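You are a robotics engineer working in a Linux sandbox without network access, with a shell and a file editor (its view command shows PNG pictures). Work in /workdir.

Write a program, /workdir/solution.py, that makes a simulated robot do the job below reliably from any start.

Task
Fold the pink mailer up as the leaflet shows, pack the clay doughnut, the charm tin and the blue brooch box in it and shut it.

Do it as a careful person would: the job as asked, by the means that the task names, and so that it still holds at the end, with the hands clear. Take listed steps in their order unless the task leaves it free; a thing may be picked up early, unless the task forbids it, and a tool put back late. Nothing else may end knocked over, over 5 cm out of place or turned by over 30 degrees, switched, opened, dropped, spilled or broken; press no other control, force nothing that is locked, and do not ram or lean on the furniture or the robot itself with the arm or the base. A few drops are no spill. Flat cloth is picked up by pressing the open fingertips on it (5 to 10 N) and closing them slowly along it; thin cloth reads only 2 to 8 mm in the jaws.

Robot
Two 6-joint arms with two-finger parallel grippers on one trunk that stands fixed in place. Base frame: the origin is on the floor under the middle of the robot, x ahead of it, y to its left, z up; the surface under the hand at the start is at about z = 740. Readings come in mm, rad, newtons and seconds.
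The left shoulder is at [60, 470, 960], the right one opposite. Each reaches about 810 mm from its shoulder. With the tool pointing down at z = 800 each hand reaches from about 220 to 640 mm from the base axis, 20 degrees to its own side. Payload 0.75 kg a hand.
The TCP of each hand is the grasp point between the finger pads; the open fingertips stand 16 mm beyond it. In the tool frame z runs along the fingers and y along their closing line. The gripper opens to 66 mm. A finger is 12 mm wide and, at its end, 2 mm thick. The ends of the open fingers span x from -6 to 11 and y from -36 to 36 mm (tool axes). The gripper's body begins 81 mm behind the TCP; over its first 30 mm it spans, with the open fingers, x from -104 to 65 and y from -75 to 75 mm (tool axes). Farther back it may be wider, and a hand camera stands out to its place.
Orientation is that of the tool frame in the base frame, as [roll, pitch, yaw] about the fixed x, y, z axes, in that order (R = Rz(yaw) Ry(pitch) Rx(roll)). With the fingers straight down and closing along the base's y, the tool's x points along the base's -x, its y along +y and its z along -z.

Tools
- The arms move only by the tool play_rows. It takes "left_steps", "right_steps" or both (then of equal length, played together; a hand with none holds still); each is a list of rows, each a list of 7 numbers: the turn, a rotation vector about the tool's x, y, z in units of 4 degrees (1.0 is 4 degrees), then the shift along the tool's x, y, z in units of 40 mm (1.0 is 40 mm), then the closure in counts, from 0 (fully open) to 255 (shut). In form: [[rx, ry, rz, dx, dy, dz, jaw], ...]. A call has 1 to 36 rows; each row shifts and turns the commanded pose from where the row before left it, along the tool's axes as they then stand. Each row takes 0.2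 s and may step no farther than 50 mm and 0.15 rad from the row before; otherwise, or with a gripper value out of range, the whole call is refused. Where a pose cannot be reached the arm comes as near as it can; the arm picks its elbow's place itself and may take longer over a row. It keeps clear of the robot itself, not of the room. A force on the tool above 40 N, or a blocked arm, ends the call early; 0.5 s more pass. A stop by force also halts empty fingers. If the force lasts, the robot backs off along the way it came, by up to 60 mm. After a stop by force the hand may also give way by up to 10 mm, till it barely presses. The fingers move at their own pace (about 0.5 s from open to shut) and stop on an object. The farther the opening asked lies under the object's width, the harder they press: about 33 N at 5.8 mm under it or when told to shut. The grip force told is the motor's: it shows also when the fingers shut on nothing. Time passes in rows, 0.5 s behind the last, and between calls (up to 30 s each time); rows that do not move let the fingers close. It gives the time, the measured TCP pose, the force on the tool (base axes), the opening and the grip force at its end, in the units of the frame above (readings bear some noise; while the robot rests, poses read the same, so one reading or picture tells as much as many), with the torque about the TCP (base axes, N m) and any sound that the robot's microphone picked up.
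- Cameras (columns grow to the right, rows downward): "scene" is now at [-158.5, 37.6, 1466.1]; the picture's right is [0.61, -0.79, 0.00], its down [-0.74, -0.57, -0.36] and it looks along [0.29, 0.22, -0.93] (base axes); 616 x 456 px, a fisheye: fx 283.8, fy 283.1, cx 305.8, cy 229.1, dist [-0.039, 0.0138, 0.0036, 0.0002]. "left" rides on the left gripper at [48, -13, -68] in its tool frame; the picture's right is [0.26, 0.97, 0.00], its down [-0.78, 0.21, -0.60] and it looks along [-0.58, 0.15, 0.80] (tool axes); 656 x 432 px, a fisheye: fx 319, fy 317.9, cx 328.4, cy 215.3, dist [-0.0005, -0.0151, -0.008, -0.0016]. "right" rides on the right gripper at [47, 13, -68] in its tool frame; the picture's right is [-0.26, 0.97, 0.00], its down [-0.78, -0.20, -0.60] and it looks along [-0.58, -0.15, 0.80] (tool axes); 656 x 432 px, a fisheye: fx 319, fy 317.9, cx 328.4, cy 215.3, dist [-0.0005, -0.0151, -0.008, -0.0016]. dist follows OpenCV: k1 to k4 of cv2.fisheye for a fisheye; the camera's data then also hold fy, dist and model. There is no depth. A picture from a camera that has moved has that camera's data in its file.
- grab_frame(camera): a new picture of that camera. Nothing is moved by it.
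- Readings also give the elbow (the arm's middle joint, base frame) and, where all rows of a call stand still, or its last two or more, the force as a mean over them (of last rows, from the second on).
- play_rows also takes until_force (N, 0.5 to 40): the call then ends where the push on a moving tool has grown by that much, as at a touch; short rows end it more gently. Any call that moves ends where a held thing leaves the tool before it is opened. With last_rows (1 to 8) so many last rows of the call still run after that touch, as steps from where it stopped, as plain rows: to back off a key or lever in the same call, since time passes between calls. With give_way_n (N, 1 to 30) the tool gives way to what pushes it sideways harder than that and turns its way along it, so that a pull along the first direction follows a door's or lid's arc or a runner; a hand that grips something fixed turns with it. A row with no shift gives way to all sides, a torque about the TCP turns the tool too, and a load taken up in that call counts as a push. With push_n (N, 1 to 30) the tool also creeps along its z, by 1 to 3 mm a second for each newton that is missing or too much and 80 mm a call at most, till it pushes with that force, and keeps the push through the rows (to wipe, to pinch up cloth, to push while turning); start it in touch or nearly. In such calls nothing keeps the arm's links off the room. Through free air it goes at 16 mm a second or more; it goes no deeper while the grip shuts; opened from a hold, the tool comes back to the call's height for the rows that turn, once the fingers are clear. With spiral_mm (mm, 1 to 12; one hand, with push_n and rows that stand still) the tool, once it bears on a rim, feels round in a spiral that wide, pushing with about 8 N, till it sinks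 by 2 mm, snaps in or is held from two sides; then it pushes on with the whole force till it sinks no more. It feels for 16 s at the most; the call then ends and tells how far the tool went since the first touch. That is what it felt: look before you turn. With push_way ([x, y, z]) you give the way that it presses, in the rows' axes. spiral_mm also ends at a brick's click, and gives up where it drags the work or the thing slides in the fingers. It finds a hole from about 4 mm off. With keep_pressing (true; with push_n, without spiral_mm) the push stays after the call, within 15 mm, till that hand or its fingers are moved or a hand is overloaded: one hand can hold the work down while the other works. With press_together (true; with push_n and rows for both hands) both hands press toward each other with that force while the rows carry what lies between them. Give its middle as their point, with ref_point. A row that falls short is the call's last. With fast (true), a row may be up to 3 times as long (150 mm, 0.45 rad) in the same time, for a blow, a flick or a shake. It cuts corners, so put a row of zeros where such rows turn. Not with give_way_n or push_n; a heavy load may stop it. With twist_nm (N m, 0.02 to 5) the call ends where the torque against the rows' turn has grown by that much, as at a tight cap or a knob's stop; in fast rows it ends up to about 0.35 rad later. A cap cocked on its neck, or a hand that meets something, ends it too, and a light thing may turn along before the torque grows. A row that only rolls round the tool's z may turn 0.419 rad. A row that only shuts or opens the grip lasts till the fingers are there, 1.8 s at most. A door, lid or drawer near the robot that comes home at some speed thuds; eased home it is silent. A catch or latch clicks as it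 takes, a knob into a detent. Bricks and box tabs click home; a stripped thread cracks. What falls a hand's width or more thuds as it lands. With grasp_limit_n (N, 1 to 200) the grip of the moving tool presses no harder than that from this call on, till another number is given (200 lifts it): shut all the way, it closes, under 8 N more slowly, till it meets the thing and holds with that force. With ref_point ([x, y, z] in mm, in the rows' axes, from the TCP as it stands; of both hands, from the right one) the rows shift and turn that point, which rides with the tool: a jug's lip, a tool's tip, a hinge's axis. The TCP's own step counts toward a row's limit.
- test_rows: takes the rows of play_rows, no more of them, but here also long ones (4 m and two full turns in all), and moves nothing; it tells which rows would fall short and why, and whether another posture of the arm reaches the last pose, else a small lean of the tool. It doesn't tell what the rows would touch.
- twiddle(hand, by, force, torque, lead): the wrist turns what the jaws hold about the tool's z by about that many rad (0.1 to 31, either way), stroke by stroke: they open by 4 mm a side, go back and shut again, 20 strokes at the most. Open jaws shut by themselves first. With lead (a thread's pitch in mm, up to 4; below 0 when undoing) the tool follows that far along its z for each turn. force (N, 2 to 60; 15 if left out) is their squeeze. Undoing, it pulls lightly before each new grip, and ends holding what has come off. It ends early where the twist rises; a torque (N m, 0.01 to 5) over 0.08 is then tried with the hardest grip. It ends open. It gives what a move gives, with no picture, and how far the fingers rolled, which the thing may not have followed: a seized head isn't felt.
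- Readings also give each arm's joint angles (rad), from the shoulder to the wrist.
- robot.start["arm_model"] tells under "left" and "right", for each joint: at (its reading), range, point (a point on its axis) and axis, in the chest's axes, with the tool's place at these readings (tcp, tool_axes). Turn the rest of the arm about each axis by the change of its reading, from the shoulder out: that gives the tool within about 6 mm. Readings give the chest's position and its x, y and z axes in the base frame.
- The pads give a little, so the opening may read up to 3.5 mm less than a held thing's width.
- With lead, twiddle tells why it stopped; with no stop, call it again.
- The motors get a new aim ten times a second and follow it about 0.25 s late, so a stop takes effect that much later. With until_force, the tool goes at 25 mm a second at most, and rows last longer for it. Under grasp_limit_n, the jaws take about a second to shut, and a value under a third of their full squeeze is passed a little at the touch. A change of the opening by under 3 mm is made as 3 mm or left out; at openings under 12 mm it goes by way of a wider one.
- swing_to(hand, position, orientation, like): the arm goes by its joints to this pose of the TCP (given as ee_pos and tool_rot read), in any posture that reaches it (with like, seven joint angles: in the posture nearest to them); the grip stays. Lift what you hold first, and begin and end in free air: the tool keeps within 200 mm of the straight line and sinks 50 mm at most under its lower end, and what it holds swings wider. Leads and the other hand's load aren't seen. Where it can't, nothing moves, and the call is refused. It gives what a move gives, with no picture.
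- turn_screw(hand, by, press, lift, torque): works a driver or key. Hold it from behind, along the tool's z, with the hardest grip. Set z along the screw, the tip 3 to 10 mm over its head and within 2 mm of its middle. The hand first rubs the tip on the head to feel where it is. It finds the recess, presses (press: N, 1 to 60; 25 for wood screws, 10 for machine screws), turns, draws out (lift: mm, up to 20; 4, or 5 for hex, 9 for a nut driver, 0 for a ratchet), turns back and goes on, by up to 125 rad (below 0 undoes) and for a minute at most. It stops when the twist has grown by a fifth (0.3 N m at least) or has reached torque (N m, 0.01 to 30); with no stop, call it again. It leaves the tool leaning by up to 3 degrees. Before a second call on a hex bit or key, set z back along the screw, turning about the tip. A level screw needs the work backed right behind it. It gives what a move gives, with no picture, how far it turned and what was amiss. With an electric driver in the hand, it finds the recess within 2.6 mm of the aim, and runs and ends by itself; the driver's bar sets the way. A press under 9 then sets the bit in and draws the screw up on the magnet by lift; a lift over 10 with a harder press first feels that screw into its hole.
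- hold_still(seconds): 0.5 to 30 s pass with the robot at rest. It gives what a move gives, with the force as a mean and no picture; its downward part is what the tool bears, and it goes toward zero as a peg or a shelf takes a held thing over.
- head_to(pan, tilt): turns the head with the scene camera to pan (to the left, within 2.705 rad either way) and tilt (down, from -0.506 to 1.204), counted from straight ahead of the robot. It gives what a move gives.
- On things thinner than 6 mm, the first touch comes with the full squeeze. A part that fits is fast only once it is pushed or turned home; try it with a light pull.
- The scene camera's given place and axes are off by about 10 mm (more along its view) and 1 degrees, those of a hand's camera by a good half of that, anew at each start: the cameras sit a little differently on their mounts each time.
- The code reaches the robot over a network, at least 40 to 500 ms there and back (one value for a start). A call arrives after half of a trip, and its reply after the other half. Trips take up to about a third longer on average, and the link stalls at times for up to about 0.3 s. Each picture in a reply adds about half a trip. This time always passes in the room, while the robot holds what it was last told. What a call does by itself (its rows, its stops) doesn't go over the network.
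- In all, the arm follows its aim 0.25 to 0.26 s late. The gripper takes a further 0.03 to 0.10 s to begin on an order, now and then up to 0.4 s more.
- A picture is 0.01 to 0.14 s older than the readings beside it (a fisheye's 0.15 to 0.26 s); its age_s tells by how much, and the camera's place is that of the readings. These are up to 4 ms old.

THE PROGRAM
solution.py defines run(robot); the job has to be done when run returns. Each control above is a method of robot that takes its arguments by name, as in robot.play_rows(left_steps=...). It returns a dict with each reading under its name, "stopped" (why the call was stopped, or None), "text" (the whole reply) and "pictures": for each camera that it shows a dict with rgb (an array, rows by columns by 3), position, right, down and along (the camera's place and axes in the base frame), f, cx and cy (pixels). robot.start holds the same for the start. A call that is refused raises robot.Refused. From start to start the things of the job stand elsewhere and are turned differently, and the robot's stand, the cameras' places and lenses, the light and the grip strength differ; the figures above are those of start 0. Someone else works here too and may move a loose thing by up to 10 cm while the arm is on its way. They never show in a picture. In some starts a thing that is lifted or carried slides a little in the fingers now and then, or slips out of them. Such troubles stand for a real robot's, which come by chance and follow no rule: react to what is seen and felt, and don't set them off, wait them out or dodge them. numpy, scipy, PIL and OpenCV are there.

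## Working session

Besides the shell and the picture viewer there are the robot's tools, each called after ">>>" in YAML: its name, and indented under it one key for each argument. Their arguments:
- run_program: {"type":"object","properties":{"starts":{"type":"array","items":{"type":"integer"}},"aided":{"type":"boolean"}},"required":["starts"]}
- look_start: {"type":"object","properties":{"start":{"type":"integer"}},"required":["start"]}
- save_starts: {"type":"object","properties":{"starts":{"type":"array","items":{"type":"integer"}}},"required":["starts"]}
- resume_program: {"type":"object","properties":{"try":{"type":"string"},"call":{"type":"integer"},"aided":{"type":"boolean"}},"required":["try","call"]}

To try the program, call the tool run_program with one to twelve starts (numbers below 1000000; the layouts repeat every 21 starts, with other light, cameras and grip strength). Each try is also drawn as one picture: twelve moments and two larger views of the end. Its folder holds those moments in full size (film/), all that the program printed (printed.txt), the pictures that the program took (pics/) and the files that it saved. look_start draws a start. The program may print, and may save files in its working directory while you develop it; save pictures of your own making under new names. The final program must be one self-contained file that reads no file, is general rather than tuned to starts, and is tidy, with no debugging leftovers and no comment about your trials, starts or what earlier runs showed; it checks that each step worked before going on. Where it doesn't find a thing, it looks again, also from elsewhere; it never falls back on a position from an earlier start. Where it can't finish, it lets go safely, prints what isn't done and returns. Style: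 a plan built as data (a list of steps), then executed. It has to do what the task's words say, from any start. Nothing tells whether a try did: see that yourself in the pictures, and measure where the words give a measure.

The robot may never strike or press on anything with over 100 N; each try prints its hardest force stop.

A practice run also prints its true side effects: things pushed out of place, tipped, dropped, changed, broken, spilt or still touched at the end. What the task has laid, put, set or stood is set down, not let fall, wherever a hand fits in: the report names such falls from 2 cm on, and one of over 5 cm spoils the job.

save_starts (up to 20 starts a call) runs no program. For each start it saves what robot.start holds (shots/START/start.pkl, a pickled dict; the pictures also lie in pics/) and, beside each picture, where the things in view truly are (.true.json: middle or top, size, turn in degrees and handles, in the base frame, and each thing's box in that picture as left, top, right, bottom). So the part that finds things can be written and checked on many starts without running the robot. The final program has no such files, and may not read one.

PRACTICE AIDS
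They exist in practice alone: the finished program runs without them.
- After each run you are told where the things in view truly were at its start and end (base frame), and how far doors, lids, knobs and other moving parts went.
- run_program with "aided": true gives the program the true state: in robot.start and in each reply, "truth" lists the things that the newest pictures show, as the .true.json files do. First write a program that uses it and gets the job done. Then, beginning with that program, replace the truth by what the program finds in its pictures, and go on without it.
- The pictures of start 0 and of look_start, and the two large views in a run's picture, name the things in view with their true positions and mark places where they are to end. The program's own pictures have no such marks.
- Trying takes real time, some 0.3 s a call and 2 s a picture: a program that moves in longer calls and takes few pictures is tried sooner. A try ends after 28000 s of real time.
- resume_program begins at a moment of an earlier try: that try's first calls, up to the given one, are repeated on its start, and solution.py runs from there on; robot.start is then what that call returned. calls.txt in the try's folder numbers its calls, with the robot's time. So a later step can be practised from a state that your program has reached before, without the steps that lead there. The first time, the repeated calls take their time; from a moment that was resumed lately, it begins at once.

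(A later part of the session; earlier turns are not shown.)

```bash
cd /workdir; ls; wc -l src/*.py; cat r.sh l.sh; ls runs | tail -12
```

```text
build.py
dev
l.sh
mont.py
old
pics
r.sh
runs
shots
solution.py
src
start0
tl.py
  153 src/a_geom.py
   86 src/b_model.py
  114 src/c_vision.py
  138 src/c_watch.py
  112 src/c_xsearch.py
  285 src/d_rig.py
  208 src/e_job.py
  384 src/f_prepare.py
  515 src/g_fold.py
   57 src/h_plan.py
 2052 total
#!/bin/bash
# r.sh [n]: troubles and ends of the latest run(s)
n=${1:-$(ls /workdir/runs | tail -1 | cut -c1-3)}
for d in /workdir/runs/${n}*; do echo "# $(basename $d)"; awk '/^== /{s=$2} /^(TROUBLE|STOP|ERROR|END|[A-Za-z]*Error)/{print "s" s, $0}' $d/log.txt | sed -E 's/ +/ /g; s/\[ /[/g; s/, /,/g; s/TROUBLE //; s/ [LR](fe|be|o)=(89|90)//g; s/ [LR]t=8[0-4] [LR]i=9[5-9]//g' | cut -c1-${W:-210}; done
#!/bin/bash
# l.sh rundir from to [folds regex]: log lines of those calls
python3 - "$@" <<'P'
import sys,re
n=0; keep=sys.argv[4] if len(sys.argv)>4 else '.*'
for l in open(f'/workdir/runs/{sys.argv[1]}/log.txt'):
    m=re.match(r'(?:[A-Z]+ )?(\d+) ',l)
    if m: n=int(m[1])
    if int(sys.argv[2])<=n<=int(sys.argv[3]):
        l=re.sub(r' (\w+)=-?\d+',lambda m:m[0] if re.fullmatch(keep,m[1]) else '',l); l=re.sub(r'([LR])\[([^]]*)\]',lambda m:m[1]+','.join(f'{float(x):.0f}' for x in m[2].split()),l)
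        l=re.sub(r' m\[([^]]*)\]',lambda m:' m'+','.join(f'{round(float(x))}' for x in m[1].split()),l); l=re.sub(r' t\d+ ',' ',l,count=1)
        print(re.sub(r'\s+',' ',l).replace('[ ','[').replace(', ',',')[:200])
P
050_start36
050_start37
051_start38
051_start39
051_start40
051_start42
051_start43
051_start44
051_start45
051_start46
051_start47
051_start48
```

```bash
cd /workdir; cat src/e_job.py
```

```text
# ---------------------------------------------------------------- hands and eyes at work

CAMERAS = "left", "right", "scene"
LOCKED, FLAT, LOOSE, UNSEEN = 1.0, 1.5, 5.0, 12.0       # degrees by which a crease may differ from what is thought


def attitude(hand, lean=0.0, toward=0.0, roll=0.0, pitch=0.0):
    """Tool axes, given for the left hand and mirrored for the right one.

    With no lean and roll the fingers point down and close along y, the camera on the robot's side.
    They are rolled about the vertical, leant so that they point toward that bearing, then pitched about y.
    """
    s = SIDE[hand]
    tilt = turn(np.radians(lean) * np.array([sin(s * toward), -cos(s * toward), 0]))
    return turn(Y * np.radians(pitch)) @ tilt @ turn(Z * np.radians(s * roll)) @ np.diag([-1.0, 1, -1])


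class Hand:
    """One hand. Places and forces are in the mailer's frame, given for the left hand and mirrored for the right."""

    def __init__(self, job, name):
        self.job, self.rig, self.name, self.arm = job, job.rig, name, job.rig.arms[name]
        self.flip = np.array([1, SIDE[name], 1])
        self.holding = None     # the part of the mailer by which it holds that still
        self.taken_at = None    # where it took the thing that it carries

    @property
    def other(self):
        return self.job.hands[OTHER[self.name]]

    def crease(self, name):
        return name if name in CREASES else f"{self.name} {name}"

    def at(self, point, axes, opening=None, force=(0, 0, 0), finger=0):
        """An aim for the middle of the fingertips, or for the outer (1) or inner (-1) one."""
        offset = pose(-finger * SIDE[self.name] * Y * (opening or 0) / 2)
        tip = self.job.place @ pose(self.flip * point, attitude(self.name, *axes)) @ offset
        return Aim(tip, opening, self.job.place[:3, :3] @ (self.flip * force))

    def over_table(self, point, axes, opening=OPEN):
        return Aim(pose(self.flip * point + TABLE * Z, attitude(self.name, *axes)), opening)

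    def here(self, opening=None, force=(0, 0, 0), up=0.0, back=0.0):
        return Aim(pose(up * Z) @ self.arm.aim.tip @ pose(-back * Z), opening, force)

    def outer_finger(self):
        return self.flip * carry(inverse(self.job.place) @ self.arm.tip, SIDE[self.name] * Y * self.arm.opening / 2)

    def fly(self, *aims):
        self.rig.move({self.name: list(aims)}, 200, curved=True)

    def go(self, *aims, speed=150):
        self.rig.move({self.name: list(aims)}, speed)

    def work(self, *aims, speed=40, **options):
        self.rig.move({self.name: list(aims)}, speed, False, **options)

    def settle(self, tolerance=2.0):
        self.rig.settle(self.name, tolerance=tolerance)

    def look(self):
        self.job.look(self.name)

    def expect(self, names, *outcomes):
        self.job.expect([self.crease(name) for name in names], outcomes)

    def fold(self, name):
        return self.job.fold(self.crease(name))

    def bend_wrist(self, bow):
        if self.arm.bow != bow:
            aim = self.at((-5, 200, 140), (45, -80, -90))
            self.fly(aim)
            self.rig.swing(self.name, aim.tip, bow)

    def withdraw(self):
        """Put back what is carried, let go of what is touched, and back out along the fingers."""
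        gripping = self.arm.opening > self.arm.aim.opening + 1.5
        origin, self.taken_at = self.taken_at, None
        if origin is not None and self.shut_gently() > 25:
            self.go(self.here(back=50, up=30), speed=80)
            self.fly(Aim(pose(80 * Z) @ origin))
            self.go(Aim(origin), speed=60)
        opening = min(self.arm.opening + 16, OPEN) if gripping else self.arm.aim.opening
        self.work(self.here(), *[self.here(opening)] * 3, grasp_limit_n=200)
        self.holding = None
        if self.arm.tip[2, 3] < TABLE + 220 and abs(self.outer_finger()[1]) < 260:
            self.work(self.here(back=70, up=8), speed=80)

    def shut_gently(self):
        for _ in range(5):
            before = self.arm.opening
            self.work(*[self.here(0)] * 4, grasp_limit_n=6)
            if before - self.arm.opening < 1:
                break
        return self.arm.opening

    def park(self):
        aim = self.over_table((260, 400, 260), (0, 0, -40))
        if self.arm.bow < 0 or np.linalg.norm((aim.tip - self.arm.tip)[:3, 3]) > 30:
            self.rig.swing(self.name, aim.tip, 1)

    def stand_by(self):
        self.bend_wrist(1)
        self.fly(self.at((-30, 215, 140), (20, -90, -70), OPEN))


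class Job:
    """What is known of the mailer and the things, kept up to date by looking."""

    def __init__(self, robot):
        self.rig = Rig(robot)
        self.hands = {name: Hand(self, name) for name in SIDE}
        self.place, self.survey = None, None
        self.folds, self.spreads = dict.fromkeys(CREASES, 0.0), dict.fromkeys(CREASES, FLAT)
        self.outcomes = {}      # for creases not seen since they were worked: what may have come of it
        self.scene_nudge, self.scene_spread = np.zeros(6), (14, 22)
        self.things, self.packed = {}, set()

    @property
    def mailer(self):
        return Mailer(self.place, self.folds)

    def view(self, camera):
        picture = self.rig.picture(camera)
        if camera == "scene":
            return View(picture, picture.told @ nudge(self.scene_nudge), self.scene_spread)
        arm = self.rig.arms[camera]
        fingers = [carry(arm.tip, edge_points(block) - TIP) for block in hand_parts(arm.opening)[4:]]
        return View(picture, arm.eye, (0.8, 5), fingers)

    def expect(self, names, outcomes):
        """Note what some creases' angles should be now, and what else they may be."""
        outcomes = [dict(zip(names, np.atleast_1d(outcome))) for outcome in outcomes]
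        self.folds.update(outcomes[0])
        self.spreads.update(dict.fromkeys(names, UNSEEN))
        self.outcomes[names[0]] = outcomes[1:]

    def lock(self, folds):
        for name, angle in folds.items():
            self.folds[name], self.spreads[name] = angle, LOCKED
            self.outcomes.pop(name, None)

    def fit(self, views, place, widening=1):
        spread = np.r_[widening * np.array([5, 5, 2.5]), list(self.spreads.values())]
        best = Fit(views, Mailer(place, self.folds), spread)
        for outcomes in self.outcomes.values():
            start = best.mailer if best.sound else Mailer(place, self.folds)
            for outcome in outcomes:
                other = Fit(views, Mailer(start.place, {**start.folds, **outcome}), spread)
                if other.score > best.score + 8:
                    best = other
        return best

    def look(self, *cameras, anywhere=False):
        """Find the mailer anew, with more cameras and a search of the table if need be."""
        views = {camera: self.view(camera) for camera in cameras}
        fit = self.fit(views.values(), self.place)
        if not fit.sound:
            views.update({camera: self.view(camera) for camera in CAMERAS if camera not in views})
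            scene, turns = views["scene"], heading(self.place) + np.arange(-48, 49, 4)
            places = self.place, search_mailer(scene.picture, scene.eye, self.folds, turns)
            fits = [self.fit(views.values(), place, 2) for place in places if place is not None]
            fit = max(fits, key=lambda one: one.score)
        if not fit.sound:
            raise Trouble("the mailer does not look as it should")
        moved = np.linalg.norm((fit.mailer.place - self.place)[:2, 3])
        self.place, self.folds = fit.mailer.place, fit.mailer.folds
        for name, doubt in zip(CREASES, fit.doubt[3:]):
            if self.spreads[name] == UNSEEN and doubt < UNSEEN / 2:
                self.spreads[name] = LOOSE
                self.outcomes.pop(name, None)
        if moved > 35 and not anywhere:
            raise Trouble("the mailer has been moved")

    def fold(self, name):
        """A crease's angle as it has been seen."""
        if name in self.outcomes:
            self.look(*CAMERAS)
        return self.folds[name]

    def park(self):
        for hand in self.hands.values():
            hand.park()

    def recover(self):
        """Bring both hands clear, the one that holds the mailer last."""
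        for hand in sorted(self.hands.values(), key=lambda hand: hand.holding is not None):
            if self.place is not None:
                hand.withdraw()
            hand.go(hand.here(up=max(TABLE + 150 - hand.arm.tip[2, 3], 0)))
        self.park()

    def review(self):
        """Look at the mailer afresh from all sides."""
        view = self.view("scene")
        place = search_mailer(view.picture, view.eye, self.folds, heading(self.place) + np.arange(-48, 49, 4))
        y = (self.place if place is None else place)[1, 3]
        self.rig.move({name: hand.over_table((330, np.clip(y * SIDE[name] + 210, 60, 420), 190), (15, -90, -70))
                       for name, hand in self.hands.items()}, 200, curved=True)
        self.look(*CAMERAS, anywhere=True)


def require(condition, complaint):
    if not condition:
        raise Trouble(complaint)
```

```bash
cd /workdir; cat src/f_prepare.py
```

```text
# ---------------------------------------------------------------- steps: getting ready

SURVEY_POSES = (((20, 70, 190), (0, 0, -60)), ((0, 80, 110), (25, -100, -150)),
                ((60, 60, 110), (25, -130, -20)), ((30, 90, 90), (30, -10, -90)))
NEAR_LEFT = on_table(335, 45, 0)        # where the left arm is strong enough to raise the back wall and the lid
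WORKPLACE = on_table(374, -6, -2)       # where both hands reach all round the mailer


def find_blank(job):
    job.park()
    for pan, tilt in ((0, 0.85), (0.5, 1.0), (-0.5, 1.0)):
        job.rig.turn_head(pan, tilt)
        picture = job.rig.picture("scene")
        place = search_mailer(picture, picture.told, {}, range(-180, 180, 3))
        if pan:
            job.rig.turn_head(0, 0.85)
        if place is not None:
            return place
    raise Trouble("the flat mailer is not in sight")


def calibrate(job):
    """Learn from the flat blank, whose shape is known, where the fingers and the cameras really are."""
    job.place = find_blank(job)
    survey = Survey(job.rig.arms, job.place)
    for name, hand in job.hands.items():
        x, y = np.clip(job.place[0, 3], 300, 400), np.clip(job.place[1, 3] * SIDE[name], -130, 330)
        seen = 0
        for offset, axes in SURVEY_POSES:
            hand.fly(hand.over_table(np.add((x, y, 0), offset), axes))
            job.rig.rest()
            seen += survey.add(name, job.rig.picture(name))
            survey.solve()
        hand.park()
        require(seen >= 3, f"the {name} camera does not find the flat mailer")
    survey.add_fingers()
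    require(survey.solve() < 1, "the sightings of the flat mailer do not agree")
    job.place = survey.places[-1]
    aim_scene_camera(job)
    job.survey = survey


def aim_scene_camera(job):
    fit = Fit([job.view("scene")], job.mailer, np.full(3 + len(CREASES), 0.3))
    require(fit.sound, "the head camera does not find the flat mailer")
    job.scene_nudge, job.scene_spread = job.scene_nudge + fit.eye_nudges[0], (2, 2.5)


def slide_path(start, goal):
    """Places of the blank on its way, on which it goes sideways sooner than forward."""
    shift, turning = (goal - start)[:2, 3], heading(inverse(start) @ goal)
    return [on_table(*(start[:2, 3] + shift * (t ** 2 if shift[0] > 0 else t, t)), heading(start) + t * turning)
            for t in np.linspace(0, 1, 9)]


def swept(start, goal):
    return np.concatenate([carry(place, RIM_POINT[::4])[:, :2] for place in slide_path(start, goal)])


def distance(points, place):
    return np.linalg.norm(np.reshape(points, (-1, 2)) - place[:2], axis=1).min(initial=np.inf)


def easiest(name, points):
    """The most upright attitude in which a hand has leeway at all these points of the room."""
    def rating(axes):
        room = min(leeway(name, pose(point, attitude(name, *axes))) for point in points)
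        return min(room, 25) - 0.3 * axes[0] - 0.01 * abs(axes[2] + 60)

    leans = [(0, 0)] + [(lean, toward) for lean in (8, 16, 24, 32, 40) for toward in (-130, -95, -60, -25)]
    return max(((lean, toward, roll) for lean, toward in leans for roll in range(-210, 91, 15)), key=rating)


def drag(job, goal, press):
    """Drag the mailer under the tips of both hands, which press on its flat side flaps."""
    rig, path = job.rig, slide_path(job.place, goal)
    spots = {"left": (15, 120, 0), "right": (15, -150, 0)}
    axes = {name: easiest(name, [carry(place, spot) for place in path[::4]]) for name, spot in spots.items()}

    def over(name, place, height, force=(0, 0, 0)):
        outward = 0.8 * max(height - 18, 0) * SIDE[name]
        point = carry(place, spots[name]) + (0, outward, height + 3 * sin(axes[name][0]))
        return Aim(pose(point, attitude(name, *axes[name])), 0, force)

    def pull(name, a, b):
        return press * (0.38 * unit(carry(b, spots[name]) - carry(a, spots[name])) - Z)

    rig.move({name: over(name, path[0], 130) for name in SIDE}, 200, curved=True)
    rig.move({name: over(name, path[0], 18) for name in SIDE})
    job.look(*CAMERAS)
    rig.move({name: [over(name, path[0], 4), over(name, path[0], 4, -press * Z)] for name in SIDE}, 30, False)
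    rig.move({name: [over(name, b, 4, pull(name, a, b)) for a, b in zip(path, path[1:])] for name in SIDE}, 50, False)
    rig.move({name: [over(name, goal, 4), over(name, goal, 60)] for name in SIDE}, 50)
    job.place = goal


def slide(job, goal, tolerance=8):
    """Bring the mailer to within that many mm of a place, while its side flaps still lie flat."""
    for press in (8, 10, 12, 14, 16):
        off = inverse(goal) @ job.place
        if max(np.linalg.norm(off[:2, 3]), 4 * abs(heading(off))) < tolerance:
            return
        for hand in job.hands.values():
            let_go(hand)
            hand.bend_wrist(1)
        drag(job, goal, press)
        job.rig.move({name: hand.at((-20, 225, 150), (10, -90, -90), OPEN) for name, hand in job.hands.items()},
                     200, curved=True)
        job.look(*CAMERAS, anywhere=True)
    raise Trouble("the mailer does not slide to where the hands reach it")


def resurvey(job, aims):
    """Sight the flat blank from these aims, which also refines the calibration."""
    job.rig.move(aims, 200, curved=True)
    job.rig.rest()
    seen = [job.survey.add(name, job.rig.picture(name)) for name in aims]
    if job.survey.solve() > 1 or not all(seen):
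        job.survey.forget_last_place()
        raise Trouble("the flat mailer is not where it was")
    job.place = job.survey.places[-1]


def refine_calibration(job):
    left = job.hands["left"]
    slide(job, NEAR_LEFT, 20)
    job.survey.places.append(job.place)
    for point, axes in (((0, 150, 150), (10, -90, -90)), ((-22, 150, 70), (45, -95, 0))):
        resurvey(job, {name: hand.at(point, axes, OPEN) for name, hand in job.hands.items()})
    left.bend_wrist(-1)
    resurvey(job, {"left": left.at((30, 130, 80), (45, -100, -80))})
    for hand in job.hands.values():
        hand.stand_by()
    aim_scene_camera(job)


# ---------------------------------------------------------------- steps: the three things

GRIP_HEIGHT = 7.0
WITHIN_REACH = (200, -600), (720, 600)
SIDINGS = (420, 400), (325, 400), (500, 450), (410, 500), (315, 500), (565, 395), (555, 490), (480, 535)
WORK_ZONE = 335         # the hands come close to the table within this far of the robot's middle line


def around(place, reach):
    return place[:2, 3] - reach, place[:2, 3] + reach


def leaning(degrees, lean):
    """Tool axes that point toward that bearing, with the camera ahead and the jaws level."""
    return turn(Z * np.radians(degrees)) @ attitude("left", lean, 0, 180)


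def locate(job, thing):
    """Find a thing on the table with the head camera, or else with the hands' cameras."""
    def search(camera):
        view = job.view(camera)
        return thing.search(view.picture, view.eye, WITHIN_REACH, 4.0)

    job.park()
    found = search("scene")
    for name, y in (("right", 300), ("left", 380), ("right", 60), ("left", 140)):
        if not found:
            job.hands[name].fly(job.hands[name].over_table((400, y, 270), (0, 0, -10)))
            found = search(name)
            job.park()
    require(found, f"the {thing.name} is not in sight")
    job.things[thing.name] = found[0]


def look_closely(hand, thing):
    """Find a thing again under the hand, and tell how far it lies from where it was thought to be."""
    job, view = hand.job, hand.job.view(hand.name)
    before = job.things.pop(thing.name)
    found = thing.search(view.picture, view.eye, around(before, 150), 3.0)
    found = found and thing.search(view.picture, view.eye, around(found[0], 90), 1.5)
    require(found, f"the {thing.name} is not where it was")
    job.things[thing.name] = found[0]
    change = inverse(before) @ found[0]
    return np.linalg.norm(change[:2, 3]) + 30 * abs(sin(heading(change)))


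def ease(job, thing, name, tip):
    """How well a hand at a thing keeps clear of its limits, the other things, the leaflet and the wall."""
    others = [other[:2, 3] for other_name, other in job.things.items() if other_name != thing.name]
    points = carry(tip, OPEN_HAND - TIP)
    room = min(distance(others, point) for point in points[points[:, 2] < TABLE + 30]) - 32
    beyond = max((points[:, 0] - 0.3 * (points[:, 2] - TABLE)).max() - 570, points[:, 1].max() - 580, 0)
    return min(leeway(name, tip), 20) + 2 * min(room, 5) - 0.3 * beyond - 0.5 * abs(joints(name, tip)[5])


def choose_grip(job, thing, leans):
    """The hand, the pose of its fingertips, the lean and the width with which a thing is best taken."""
    place = job.things[thing.name]

    def rating(grip):
        name, tip, lean, width = grip
        return ease(job, thing, name, tip) - 0.2 * abs(lean - 5) - 0.6 * width + 0.03 * SIDE[name] * (place[1, 3] - 80)

    def possible(name, tip):
        if len(upright) and (SIDE[name] * (place - job.place)[1, 3] < -40
                             or cdist(carry(tip, OPEN_HAND - TIP), upright).min() < 9):
            return False
        return leeway(name, tip) > 8

    card = np.concatenate([carry(frame, rim[0][::2]) for frame, rim in zip(job.mailer.frames, RIMS.values())])
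    upright = card[card[:, 2] > TABLE + 35]
    grips = [(name, pose(carry(place, GRIP_HEIGHT * Z), leaning(heading(place) + degrees, lean)), lean, width)
             for name in SIDE for degrees, width in thing.grips() for lean in leans]
    return max((grip for grip in grips if possible(*grip[:2])), key=rating, default=None)


def pick_up(job, thing, leans):
    """Take a thing and lift it; gives the hand and its lean."""
    for _ in range(4):
        grip = choose_grip(job, thing, leans)
        require(grip, f"the {thing.name} is out of reach")
        name, tip, lean, _ = grip
        hand, thought = job.hands[name], job.things[thing.name]
        hand.other.park()
        hand.fly(Aim(pose(30 * Z) @ tip @ pose(-70 * Z), OPEN))
        if look_closely(hand, thing) < 20:
            break
    for back in (38, 0):
        place = job.things[thing.name]
        turning = (heading(inverse(thought) @ place) + 90) % 180 - 90
        aimed = pose(carry(place, GRIP_HEIGHT * Z), turn(Z * np.radians(turning)) @ tip[:3, :3])
        hand.go(Aim(aimed @ pose(-back * Z)), speed=80)
        require(not back or look_closely(hand, thing) < 7, f"the {thing.name} has been moved")
    take(hand, thing)
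    del job.things[thing.name]
    carry_through(hand, thing, hand.here(up=25, back=25))
    return hand, lean


def take(hand, thing):
    require(hand.arm.miss[2] < 6, f"the fingers do not get down beside the {thing.name}")
    hand.settle()
    hand.shut_gently()
    require(thing.width - 6 < hand.arm.opening < thing.length + 6, f"the {thing.name} is not between the fingers")
    hand.taken_at = hand.arm.aim.tip


def carry_through(hand, thing, *aims, curved=False):
    hand.rig.move({hand.name: list(aims)}, 120, curved=curved)
    require(hand.arm.opening > thing.width - 9, f"the {thing.name} has slipped out of the fingers")


def set_down(hand, thing, tip):
    carry_through(hand, thing, Aim(pose(10 * Z) @ tip))
    hand.settle()
    hand.work(Aim(tip), Aim(tip, force=-2 * Z), speed=30)
    require(hand.arm.opening > thing.width - 9, f"the {thing.name} has slipped out of the fingers")
    hand.taken_at = None
    hand.work(*[Aim(tip, hand.arm.opening + 9)] * 3, grasp_limit_n=200)


def set_aside(job, thing, keep_off):
    """Move a thing to a free spot beside the workplace, clear of these points."""
    hand, lean = pick_up(job, thing, range(-40, 41, 10))
    others = [place[:2, 3] for place in job.things.values()]
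    spots = [hand.flip * (x, y, TABLE + GRIP_HEIGHT) for x, y in SIDINGS]
    spot = max(spots, key=lambda spot: min(distance(others, spot) - 35, distance(keep_off, spot), 60))
    tip = max((pose(spot, leaning(degrees, lean)) for degrees in range(0, 360, 10)),
              key=lambda tip: ease(job, thing, hand.name, tip) - abs(joints(hand.name, tip)[5] - hand.arm.motors[5]))
    carry_through(hand, thing, Aim(pose(45 * Z) @ tip))
    set_down(hand, thing, tip)
    job.things[thing.name] = on_table(*spot[:2], 0)
    hand.go(hand.here(back=30), hand.here(OPEN, back=70, up=30), speed=100)
    look_closely(hand, thing)
    hand.park()


def clear_workplace(job):
    path = swept(job.place, NEAR_LEFT)
    for _ in range(2 * len(THINGS)):
        for thing in THINGS:
            locate(job, thing)
        in_the_way = [thing for thing in THINGS for spot in [job.things[thing.name][:2, 3]]
                      if abs(spot[1]) < WORK_ZONE or distance(path, spot) < 45]
        if not in_the_way:
            return
        set_aside(job, min(in_the_way, key=lambda thing: job.things[thing.name][:2, 3].sum()), path)
    raise Trouble("the workplace does not get clear")


# ---------------------------------------------------------------- steps: packing

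SPOTS = {DOUGHNUT: (28, 0), TIN: (-18, -30), BROOCH_BOX: (-19, 31)}     # on the floor, clear of the lid's flaps


def lean_at(spot):
    return np.interp(spot[0], (-15, 25), (5, 28))


def over_mailer(job, spot, height, lean=None, opening=None, down=0):
    """An aim for a hand that comes leaning from the front, under the lid's flaps."""
    off_wall = turn(X * (spot[1] - np.clip(spot[1], -33, 33)) / 110 * (abs(spot[1]) < SIDEWALL))
    return Aim(job.place @ pose((*spot, height), off_wall @ leaning(0, lean or lean_at(spot))), opening, -down * Z)


def beside_mailer(hand, height=100):
    return over_mailer(hand.job, (-45, SIDE[hand.name] * 190), height, 28)


def way_in(job, spot, opening=None):
    return [over_mailer(job, (-21, spot[1]), 84, 28, opening), over_mailer(job, (min(spot[0], 5), spot[1]), 54, 26),
            over_mailer(job, spot, 36)]


def look_inside(hand, things):
    """Where those of the things lie that are seen in the mailer."""
    job, seen = hand.job, {}
    hand.go(over_mailer(job, (-62, 0), 92, 33))
    view = job.view(hand.name)
    for thing in things:
        for place in thing.search(view.picture, view.eye, around(job.place, 150), 2.0, 0.36):
            spot = (inverse(job.place) @ place)[:2, 3]
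            if (np.abs(spot) < (FRONT - 8, SIDEWALL - 16)).all():
                seen.setdefault(thing, spot)
    return seen


def put_in(hand, thing):
    job, spot = hand.job, SPOTS[thing]
    set_down(hand, thing, over_mailer(job, spot, CARD + GRIP_HEIGHT).tip)
    job.packed.add(thing.name)
    hand.go(*way_in(job, spot)[::-1], speed=80)


def bring(job, thing):
    """Carry a thing from the table to its spot in the mailer; gives the hand that did it."""
    leans = [lean_at(SPOTS[thing])]
    if choose_grip(job, thing, leans) is None:
        set_aside(job, thing, carry(job.place, RIMS["floor"][0] * 1.5)[:, :2])
    hand, _ = pick_up(job, thing, leans)
    carry_through(hand, thing, beside_mailer(hand, 80), curved=True)
    job.look(hand.name, "scene")
    carry_through(hand, thing, over_mailer(job, (-30, SIDE[hand.name] * 150), 84, 28), *way_in(job, SPOTS[thing]))
    put_in(hand, thing)
    return hand


def shove(hand, start, goal):
    """Draw a thing over the mailer's floor by its top, while the other hand bears on a side wall."""
    job, holder = hand.job, hand.other
    holder.fly(on_side_wall(holder, 130, y=170))
    holder.go(on_side_wall(holder, 64, 0, 14, 80, -26))
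    holder.holding = "top"
    holder.work(*[on_side_wall(holder, 53, 9, 14, 80, -26)] * 2)
    hand.go(*way_in(job, start, 0), speed=80)
    hand.work(*[over_mailer(job, spot, 22, down=down) for spot, down in ((start, 0), (start, 4), (goal, 4), (goal, 0))],
              speed=25)
    hand.go(*way_in(job, goal)[::-1], speed=80)
    let_go(holder)


def pack(job, thing):
    """Set a thing on its spot. One that has fallen into the mailer is drawn there, taken up and set down again."""
    hand, so_far = job.hands["left"], THINGS[:THINGS.index(thing) + 1]
    if thing.name not in job.things:
        hand.fly(beside_mailer(hand))
        if thing not in look_inside(hand, [thing]):
            hand.go(beside_mailer(hand))
            locate(job, thing)
    if thing.name in job.things:
        hand = bring(job, thing)
    for tries_left in range(4, -1, -1):
        seen = look_inside(hand, so_far)
        stray = next((one for one in reversed(seen) if distance(SPOTS[one], seen[one]) > 9), None)
        if not (stray and tries_left):
            break
        if SIDE[hand.name] * seen[stray][1] < -25:
            hand.go(beside_mailer(hand))
            hand = hand.other
            hand.fly(beside_mailer(hand))
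        shove(hand, seen[stray], SPOTS[stray])
    if thing.name not in job.packed and thing in seen and not stray:
        hand.go(*way_in(job, seen[thing], thing.length + 9), over_mailer(job, seen[thing], CARD + GRIP_HEIGHT), speed=60)
        take(hand, thing)
        put_in(hand, thing)
    hand.go(beside_mailer(hand))
    require(thing.name in job.packed or thing in seen, f"the {thing.name} is not in the mailer")
```

```bash
cd /workdir; ./r.sh 051; ./l.sh 051_start40 85 105 none; python3 dev/look.py 051_start40:97 | tail -20; cat dev/look.py
```

```text
# 051_start38
s26 END t968 M[359,56,741]a1 front=89 back=91 lid=91 Lw=94 Lt=93 Li=86 Rw=92 Rt=93 Ri=87 clay do[20,-3,12]t0 charm t[-27,-32,13]t0 blue br[-28,26,13]t0 real 1085 cpu 43
# 051_start39
s26 END t1170 M[370,56,741]a1 front=89 back=91 lid=92 Lw=94 Lt=92 Li=87 Rw=93 Rt=91 Ri=88 clay do[34,-2,12]t0 charm t[-15,-31,13]t0 blue br[-15,33,13]t0 real 1215 cpu 43
# 051_start40
s2 97 drag:16 the mailer does not look as it should | M[290,93,741]a7 
s2 115 drag:16 the mailer does not look as it should | M[290,93,741]a7 
s2 133 drag:16 the mailer does not look as it should | M[290,93,741]a7 
s2 151 drag:16 the mailer does not look as it should | M[290,93,741]a7 
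s2 END t219 M[290,93,741]a7 clay do[78,-503,9]t0 charm t[172,290,10]t0 blue br[77,299,10]t0 real 197 cpu 24
# 051_start42
s26 END t962 M[365,47,741]a2 front=89 lid=91 Lw=94 Lt=92 Li=87 Rw=94 Rt=90 Ri=89 clay do[25,-5,12]t0 charm t[-19,-36,13]t0 blue br[-19,27,13]t0 real 1093 cpu 45
# 051_start43
s1 66 set_aside:8 the clay doughnut has slipped out of the fingers | M[271,151,741]a32 
s1 92 locate:13 the clay doughnut is not in sight | M[271,151,741]a32 
s1 116 locate:13 the clay doughnut is not in sight | M[271,151,741]a32 
s1 140 locate:13 the clay doughnut is not in sight | M[271,151,741]a32 
s1 END t229 M[271,151,741]a32 clay do[-66,-510,9]t180 charm t[-156,-556,10]t0 blue br[358,15,10]t0 real 176 cpu 12
# 051_start44
s15 353 fold_ear:30 the right front ear does not stay in | M[372,-16,742]a-1 front=88 back=88 Lt=93 Li=88 Rw=-1
s23 488 pick_up:16 the clay doughnut has been moved | M[369,44,741]a1 lid=1 tuck=58 Lw=93 Lt=92 Li=87 Rw=94 Rt=92 Ri=87
s26 579 shut_lid:19 the tuck flap has not gone in behind the front wall | M[367,47,741]a1 front=89 back=91 lid=77 tuck=100 Lw=93 Lt=92 Li=87 Rw=94 Rt=92
s26 612 pinch_tuck:26 the tuck flap does not bend past square | M[367,47,741]a1 front=89 back=91 lid=77 tuck=100 Lw=93 Lt=92 Li=87 Rw=94 Rt=92
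s26 END t1103 M[366,47,741]a1 front=89 back=91 lid=92 tuck=88 Lw=93 Lt=92 Li=87 Rw=94 Rt=92 Ri=87 clay do[26,-1,12]t0 charm t[-19,-33,13]t0 blue br[-17,29,13]t0 real 1219 cpu 53
# 051_start45
s25 480 pick_up:16 the blue brooch box has been moved | M[368,45,741]a1 front=90 back=90 lid=1 tuck=58 Lw=93 Lt=92 Li=87 Rw=94 Rt=92
s26 531 shut_lid:19 the tuck flap has not gone in behind the front wall | M[370,47,741]a1 front=89 back=92 lid=77 tuck=64 Lw=93 Lt=92 Li=87 Rw=94 Rt=92
s26 558 pinch_tuck:22 the mailer has been moved | M[425,52,741]a-3 front=89 lid=58 tuck=64 Lw=93 Lt=92 Li=87 Rw=94 Rt=92 Ri=87
s26 583 pinch_tuck:23 the fingers have slipped off the tuck flap | M[441,50,741]a-4 front=89 back=91 lid=62 tuck=66 Lw=93 Lt=92 Li=87 Rw=94 Rt=92
s26 607 pinch_tuck:23 the fingers have slipped off the tuck flap | M[459,48,741]a-5 front=89 back=91 lid=62 tuck=66 Lw=93 Lt=92 Li=87 Rw=94 Rt=92
s26 END t1141 M[460,47,741]a-5 front=89 lid=44 tuck=64 Lw=93 Lt=92 Li=87 clay do[5,-6,12]t0 charm t[-26,-41,13]t0 blue br[-25,27,13]t0 real 1228 cpu 53
# 051_start46
s2 99 drag:16 the mailer does not look as it should | M[251,25,741]a15 
s2 117 drag:16 the mailer does not look as it should | M[251,25,741]a15 
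s2 135 drag:16 the mailer does not look as it should | M[251,25,741]a15 
s2 153 drag:16 the mailer does not look as it should | M[251,25,741]a15 
s2 END t254 M[251,25,741]a15 clay do[71,-460,9]t0 charm t[133,-526,10]t0 blue br[270,318,10]t0 real 209 cpu 22
# 051_start47
s13 322 lock_side:15 the left side wall has sprung open | M[372,-3,745]a0t3 front=92 back=90 Lw=-1 Lo=52 Lt=39 Li=66 Rfe=91 Rw=1 Ro=4 Rt=1
s13 350 roll_over:22 the left inner wall does not go down behind the ears | M[381,-6,741]a-5 front=92 Lt=6 Li=143 Rbe=92 Rw=1 Ro=1 Rt=1
s13 377 roll_over:22 the left inner wall does not go down behind the ears | M[383,-5,741]a-5 front=92 Lo=77 Lt=5 Li=117 Rbe=84 Rw=1 Ro=2
s13 406 roll_over:22 the left inner wall does not go down behind the ears | M[383,-4,742]a-5 front=92 Lbe=88 Lo=76 Lt=5 Li=117 Rbe=82 Rw=1 Ro=2
s13 END t712 M[383,-4,741]a-5 Lw=4 Lo=51 Lt=19 Li=74 Rfe=83 Rbe=78 Rw=1 Ro=1 clay do[74,-379,9]t0 charm t[-22,-390,10]t0 blue br[104,443,10]t0 real 768 cpu 37
# 051_start48
s25 504 pick_up:16 the blue brooch box has been moved | M[359,54,741]a2 front=90 back=90 lid=1 tuck=58 Lw=93 Lt=93 Li=86 Rw=93
s26 END t998 M[356,59,741]a2 front=89 back=91 lid=92 tuck=88 Lw=93 Lt=93 Li=86 Rw=93 Rt=92 Ri=87 clay do[22,3,12]t0 charm t[-22,-29,13]t0 blue br[-26,34,13]t0 real 1090 cpu 53
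85 set_down:3 L74,302,6 m-1,1,-2 F[0 0 2] w35.3 HELD(-2.2 2.3 -6. ) M[290,93,741]a7 
86 set_down:6 L74,302,5 m-1,1,-2 F[0 -1 1] w44.5 M[290,93,741]a7 
87 set_aside:11 L77,290,106 m-1,1,0 F[-1 1 -5] w66.1 M[290,93,741]a7 
FIND 88 look_closely:4 blue br c3.0 true [328.0,399.0,750.0] 112.0 0 [-3. -2.] -2 0.88; 
FIND 88 look_closely:5 blue br c1.5 true [328.0,399.0,750.0] 112.0 0 [-3. -0.5] -2 0.93; 
89 send:7 M[290,93,741]a7 
FIND 90 search:2 clay do c4.0 true [426.0,-398.0,749.0] -162.0 0 [-2. -2.] -18 0.78; 
FIND 91 search:2 charm t c4.0 true [423.0,401.0,750.0] 94.0 0 [-3. -1.] 86 0.81; 
FIND 92 search:2 blue br c4.0 true [328.0,399.0,750.0] 112.0 0 [0. 1.] -2 0.75; 
== 2 slide it there (call 92,t138) M[290,93,741]a7 
93 drag:14 L25,208,130 m-1,-1,0 F[1 0 3] w0.0 R4,-239,129 m0,0,-1 F[-4 -5 0] w0.0 M[290,93,741]a7 
94 drag:15 L14,120,17 m-1,0,-1 F[-3 4 3] w0.0 R16,-150,18 m0,0,0 F[-3 -6 2] w0.0 M[290,93,741]a7 
TROUBLE 97 drag:16 the mailer does not look as it should | M[290,93,741]a7 
LOOK 95 drag:16 lrs 296/470~0.8 295/471~0.9 295/471~0.9 err [-2. 0.4 -0.1] 
98 withdraw:9 L15,118,18 m0,-2,0 F[-3 4 1] w0.0 M[290,93,741]a7 
99 withdraw:12 L14,119,95 m-1,-1,-1 F[-1 -1 -5] w0.0 M[290,93,741]a7 
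100 recover:5 L14,120,150 m-1,0,0 F[0 -1 -4] w0.0 M[290,93,741]a7 
101 withdraw:9 R16,-148,18 m1,2,0 F[-2 -3 3] w0.0 M[290,93,741]a7 
102 withdraw:12 R16,-150,96 m0,0,0 F[1 1 -4] w0.0 M[290,93,741]a7 
103 recover:5 R15,-150,150 m0,-1,0 F[0 1 -4] w0.0 M[290,93,741]a7 
104 send:7 M[290,93,741]a7 
105 send:7 M[290,93,741]a7 
"""look.py rundir:call ... : replay a look, printing every Fit tried"""
import sys; exec(open('/workdir/dev/lib.py').read())
def load(d,n):
    R={r[0]:r for r in pickle.load(open(f'/workdir/runs/{d}/rec.pkl','rb'))}; job=revive(pickle.load(open(f'/workdir/runs/{d}/looks.pkl','rb'))[n]); V={}
    k=n
    while k in R and R[k][1]=='grab_frame' and R[k][2]['camera'] not in V:
        c=R[k][2]['camera']; p=R[k][3]['pictures'][c]; job.rig.picture=lambda c,p=p:Picture({**p,'rgb':cv2.imdecode(p['rgb'],1)}); V[c]=_view(job,c); k+=1
    f={}
    for j in sorted(R):
        if j<k: f.update({TN[t['name'][12:]]:t['now'] for t in R[j][3].get('truth') or [] if 'now' in t})
    return job,V,f
if __name__=='__main__':
  for a in sys.argv[1:]:
    d,n=a.split(':'); job,V,f=load(d,int(n)); F0=Fit
    def Fit(v,g,s):
        x=F0(v,g,s); print(f'  {x.score:.0f}',x.support[1],'from',fmt({c:g.folds[c]-f[c] for c in f},5),'-> err',fmt({c:x.mailer.folds[c]-f[c] for c in f},2.5)); return x
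    print(a,list(V),fmt({c:s for c,s in job.spreads.items() if s>1})); _fit(job,V.values(),job.place); Fit=F0Traceback (most recent call last):
  File "/workdir/dev/look.py", line 14, in <module>
    d,n=a.split(':'); job,V,f=load(d,int(n)); F0=Fit
                              ~~~~^^^^^^^^^^
  File "/workdir/dev/look.py", line 4, in load
    R={r[0]:r for r in pickle.load(open(f'/workdir/runs/{d}/rec.pkl','rb'))}; job=revive(pickle.load(open(f'/workdir/runs/{d}/looks.pkl','rb'))[n]); V={}
                                                                                         ~~~~~~~~~~~~~~~~~~~~~~~~~~~~~~~~~~~~~~~~~~~~~~~~~~~~~~^^^
KeyError: 97
```

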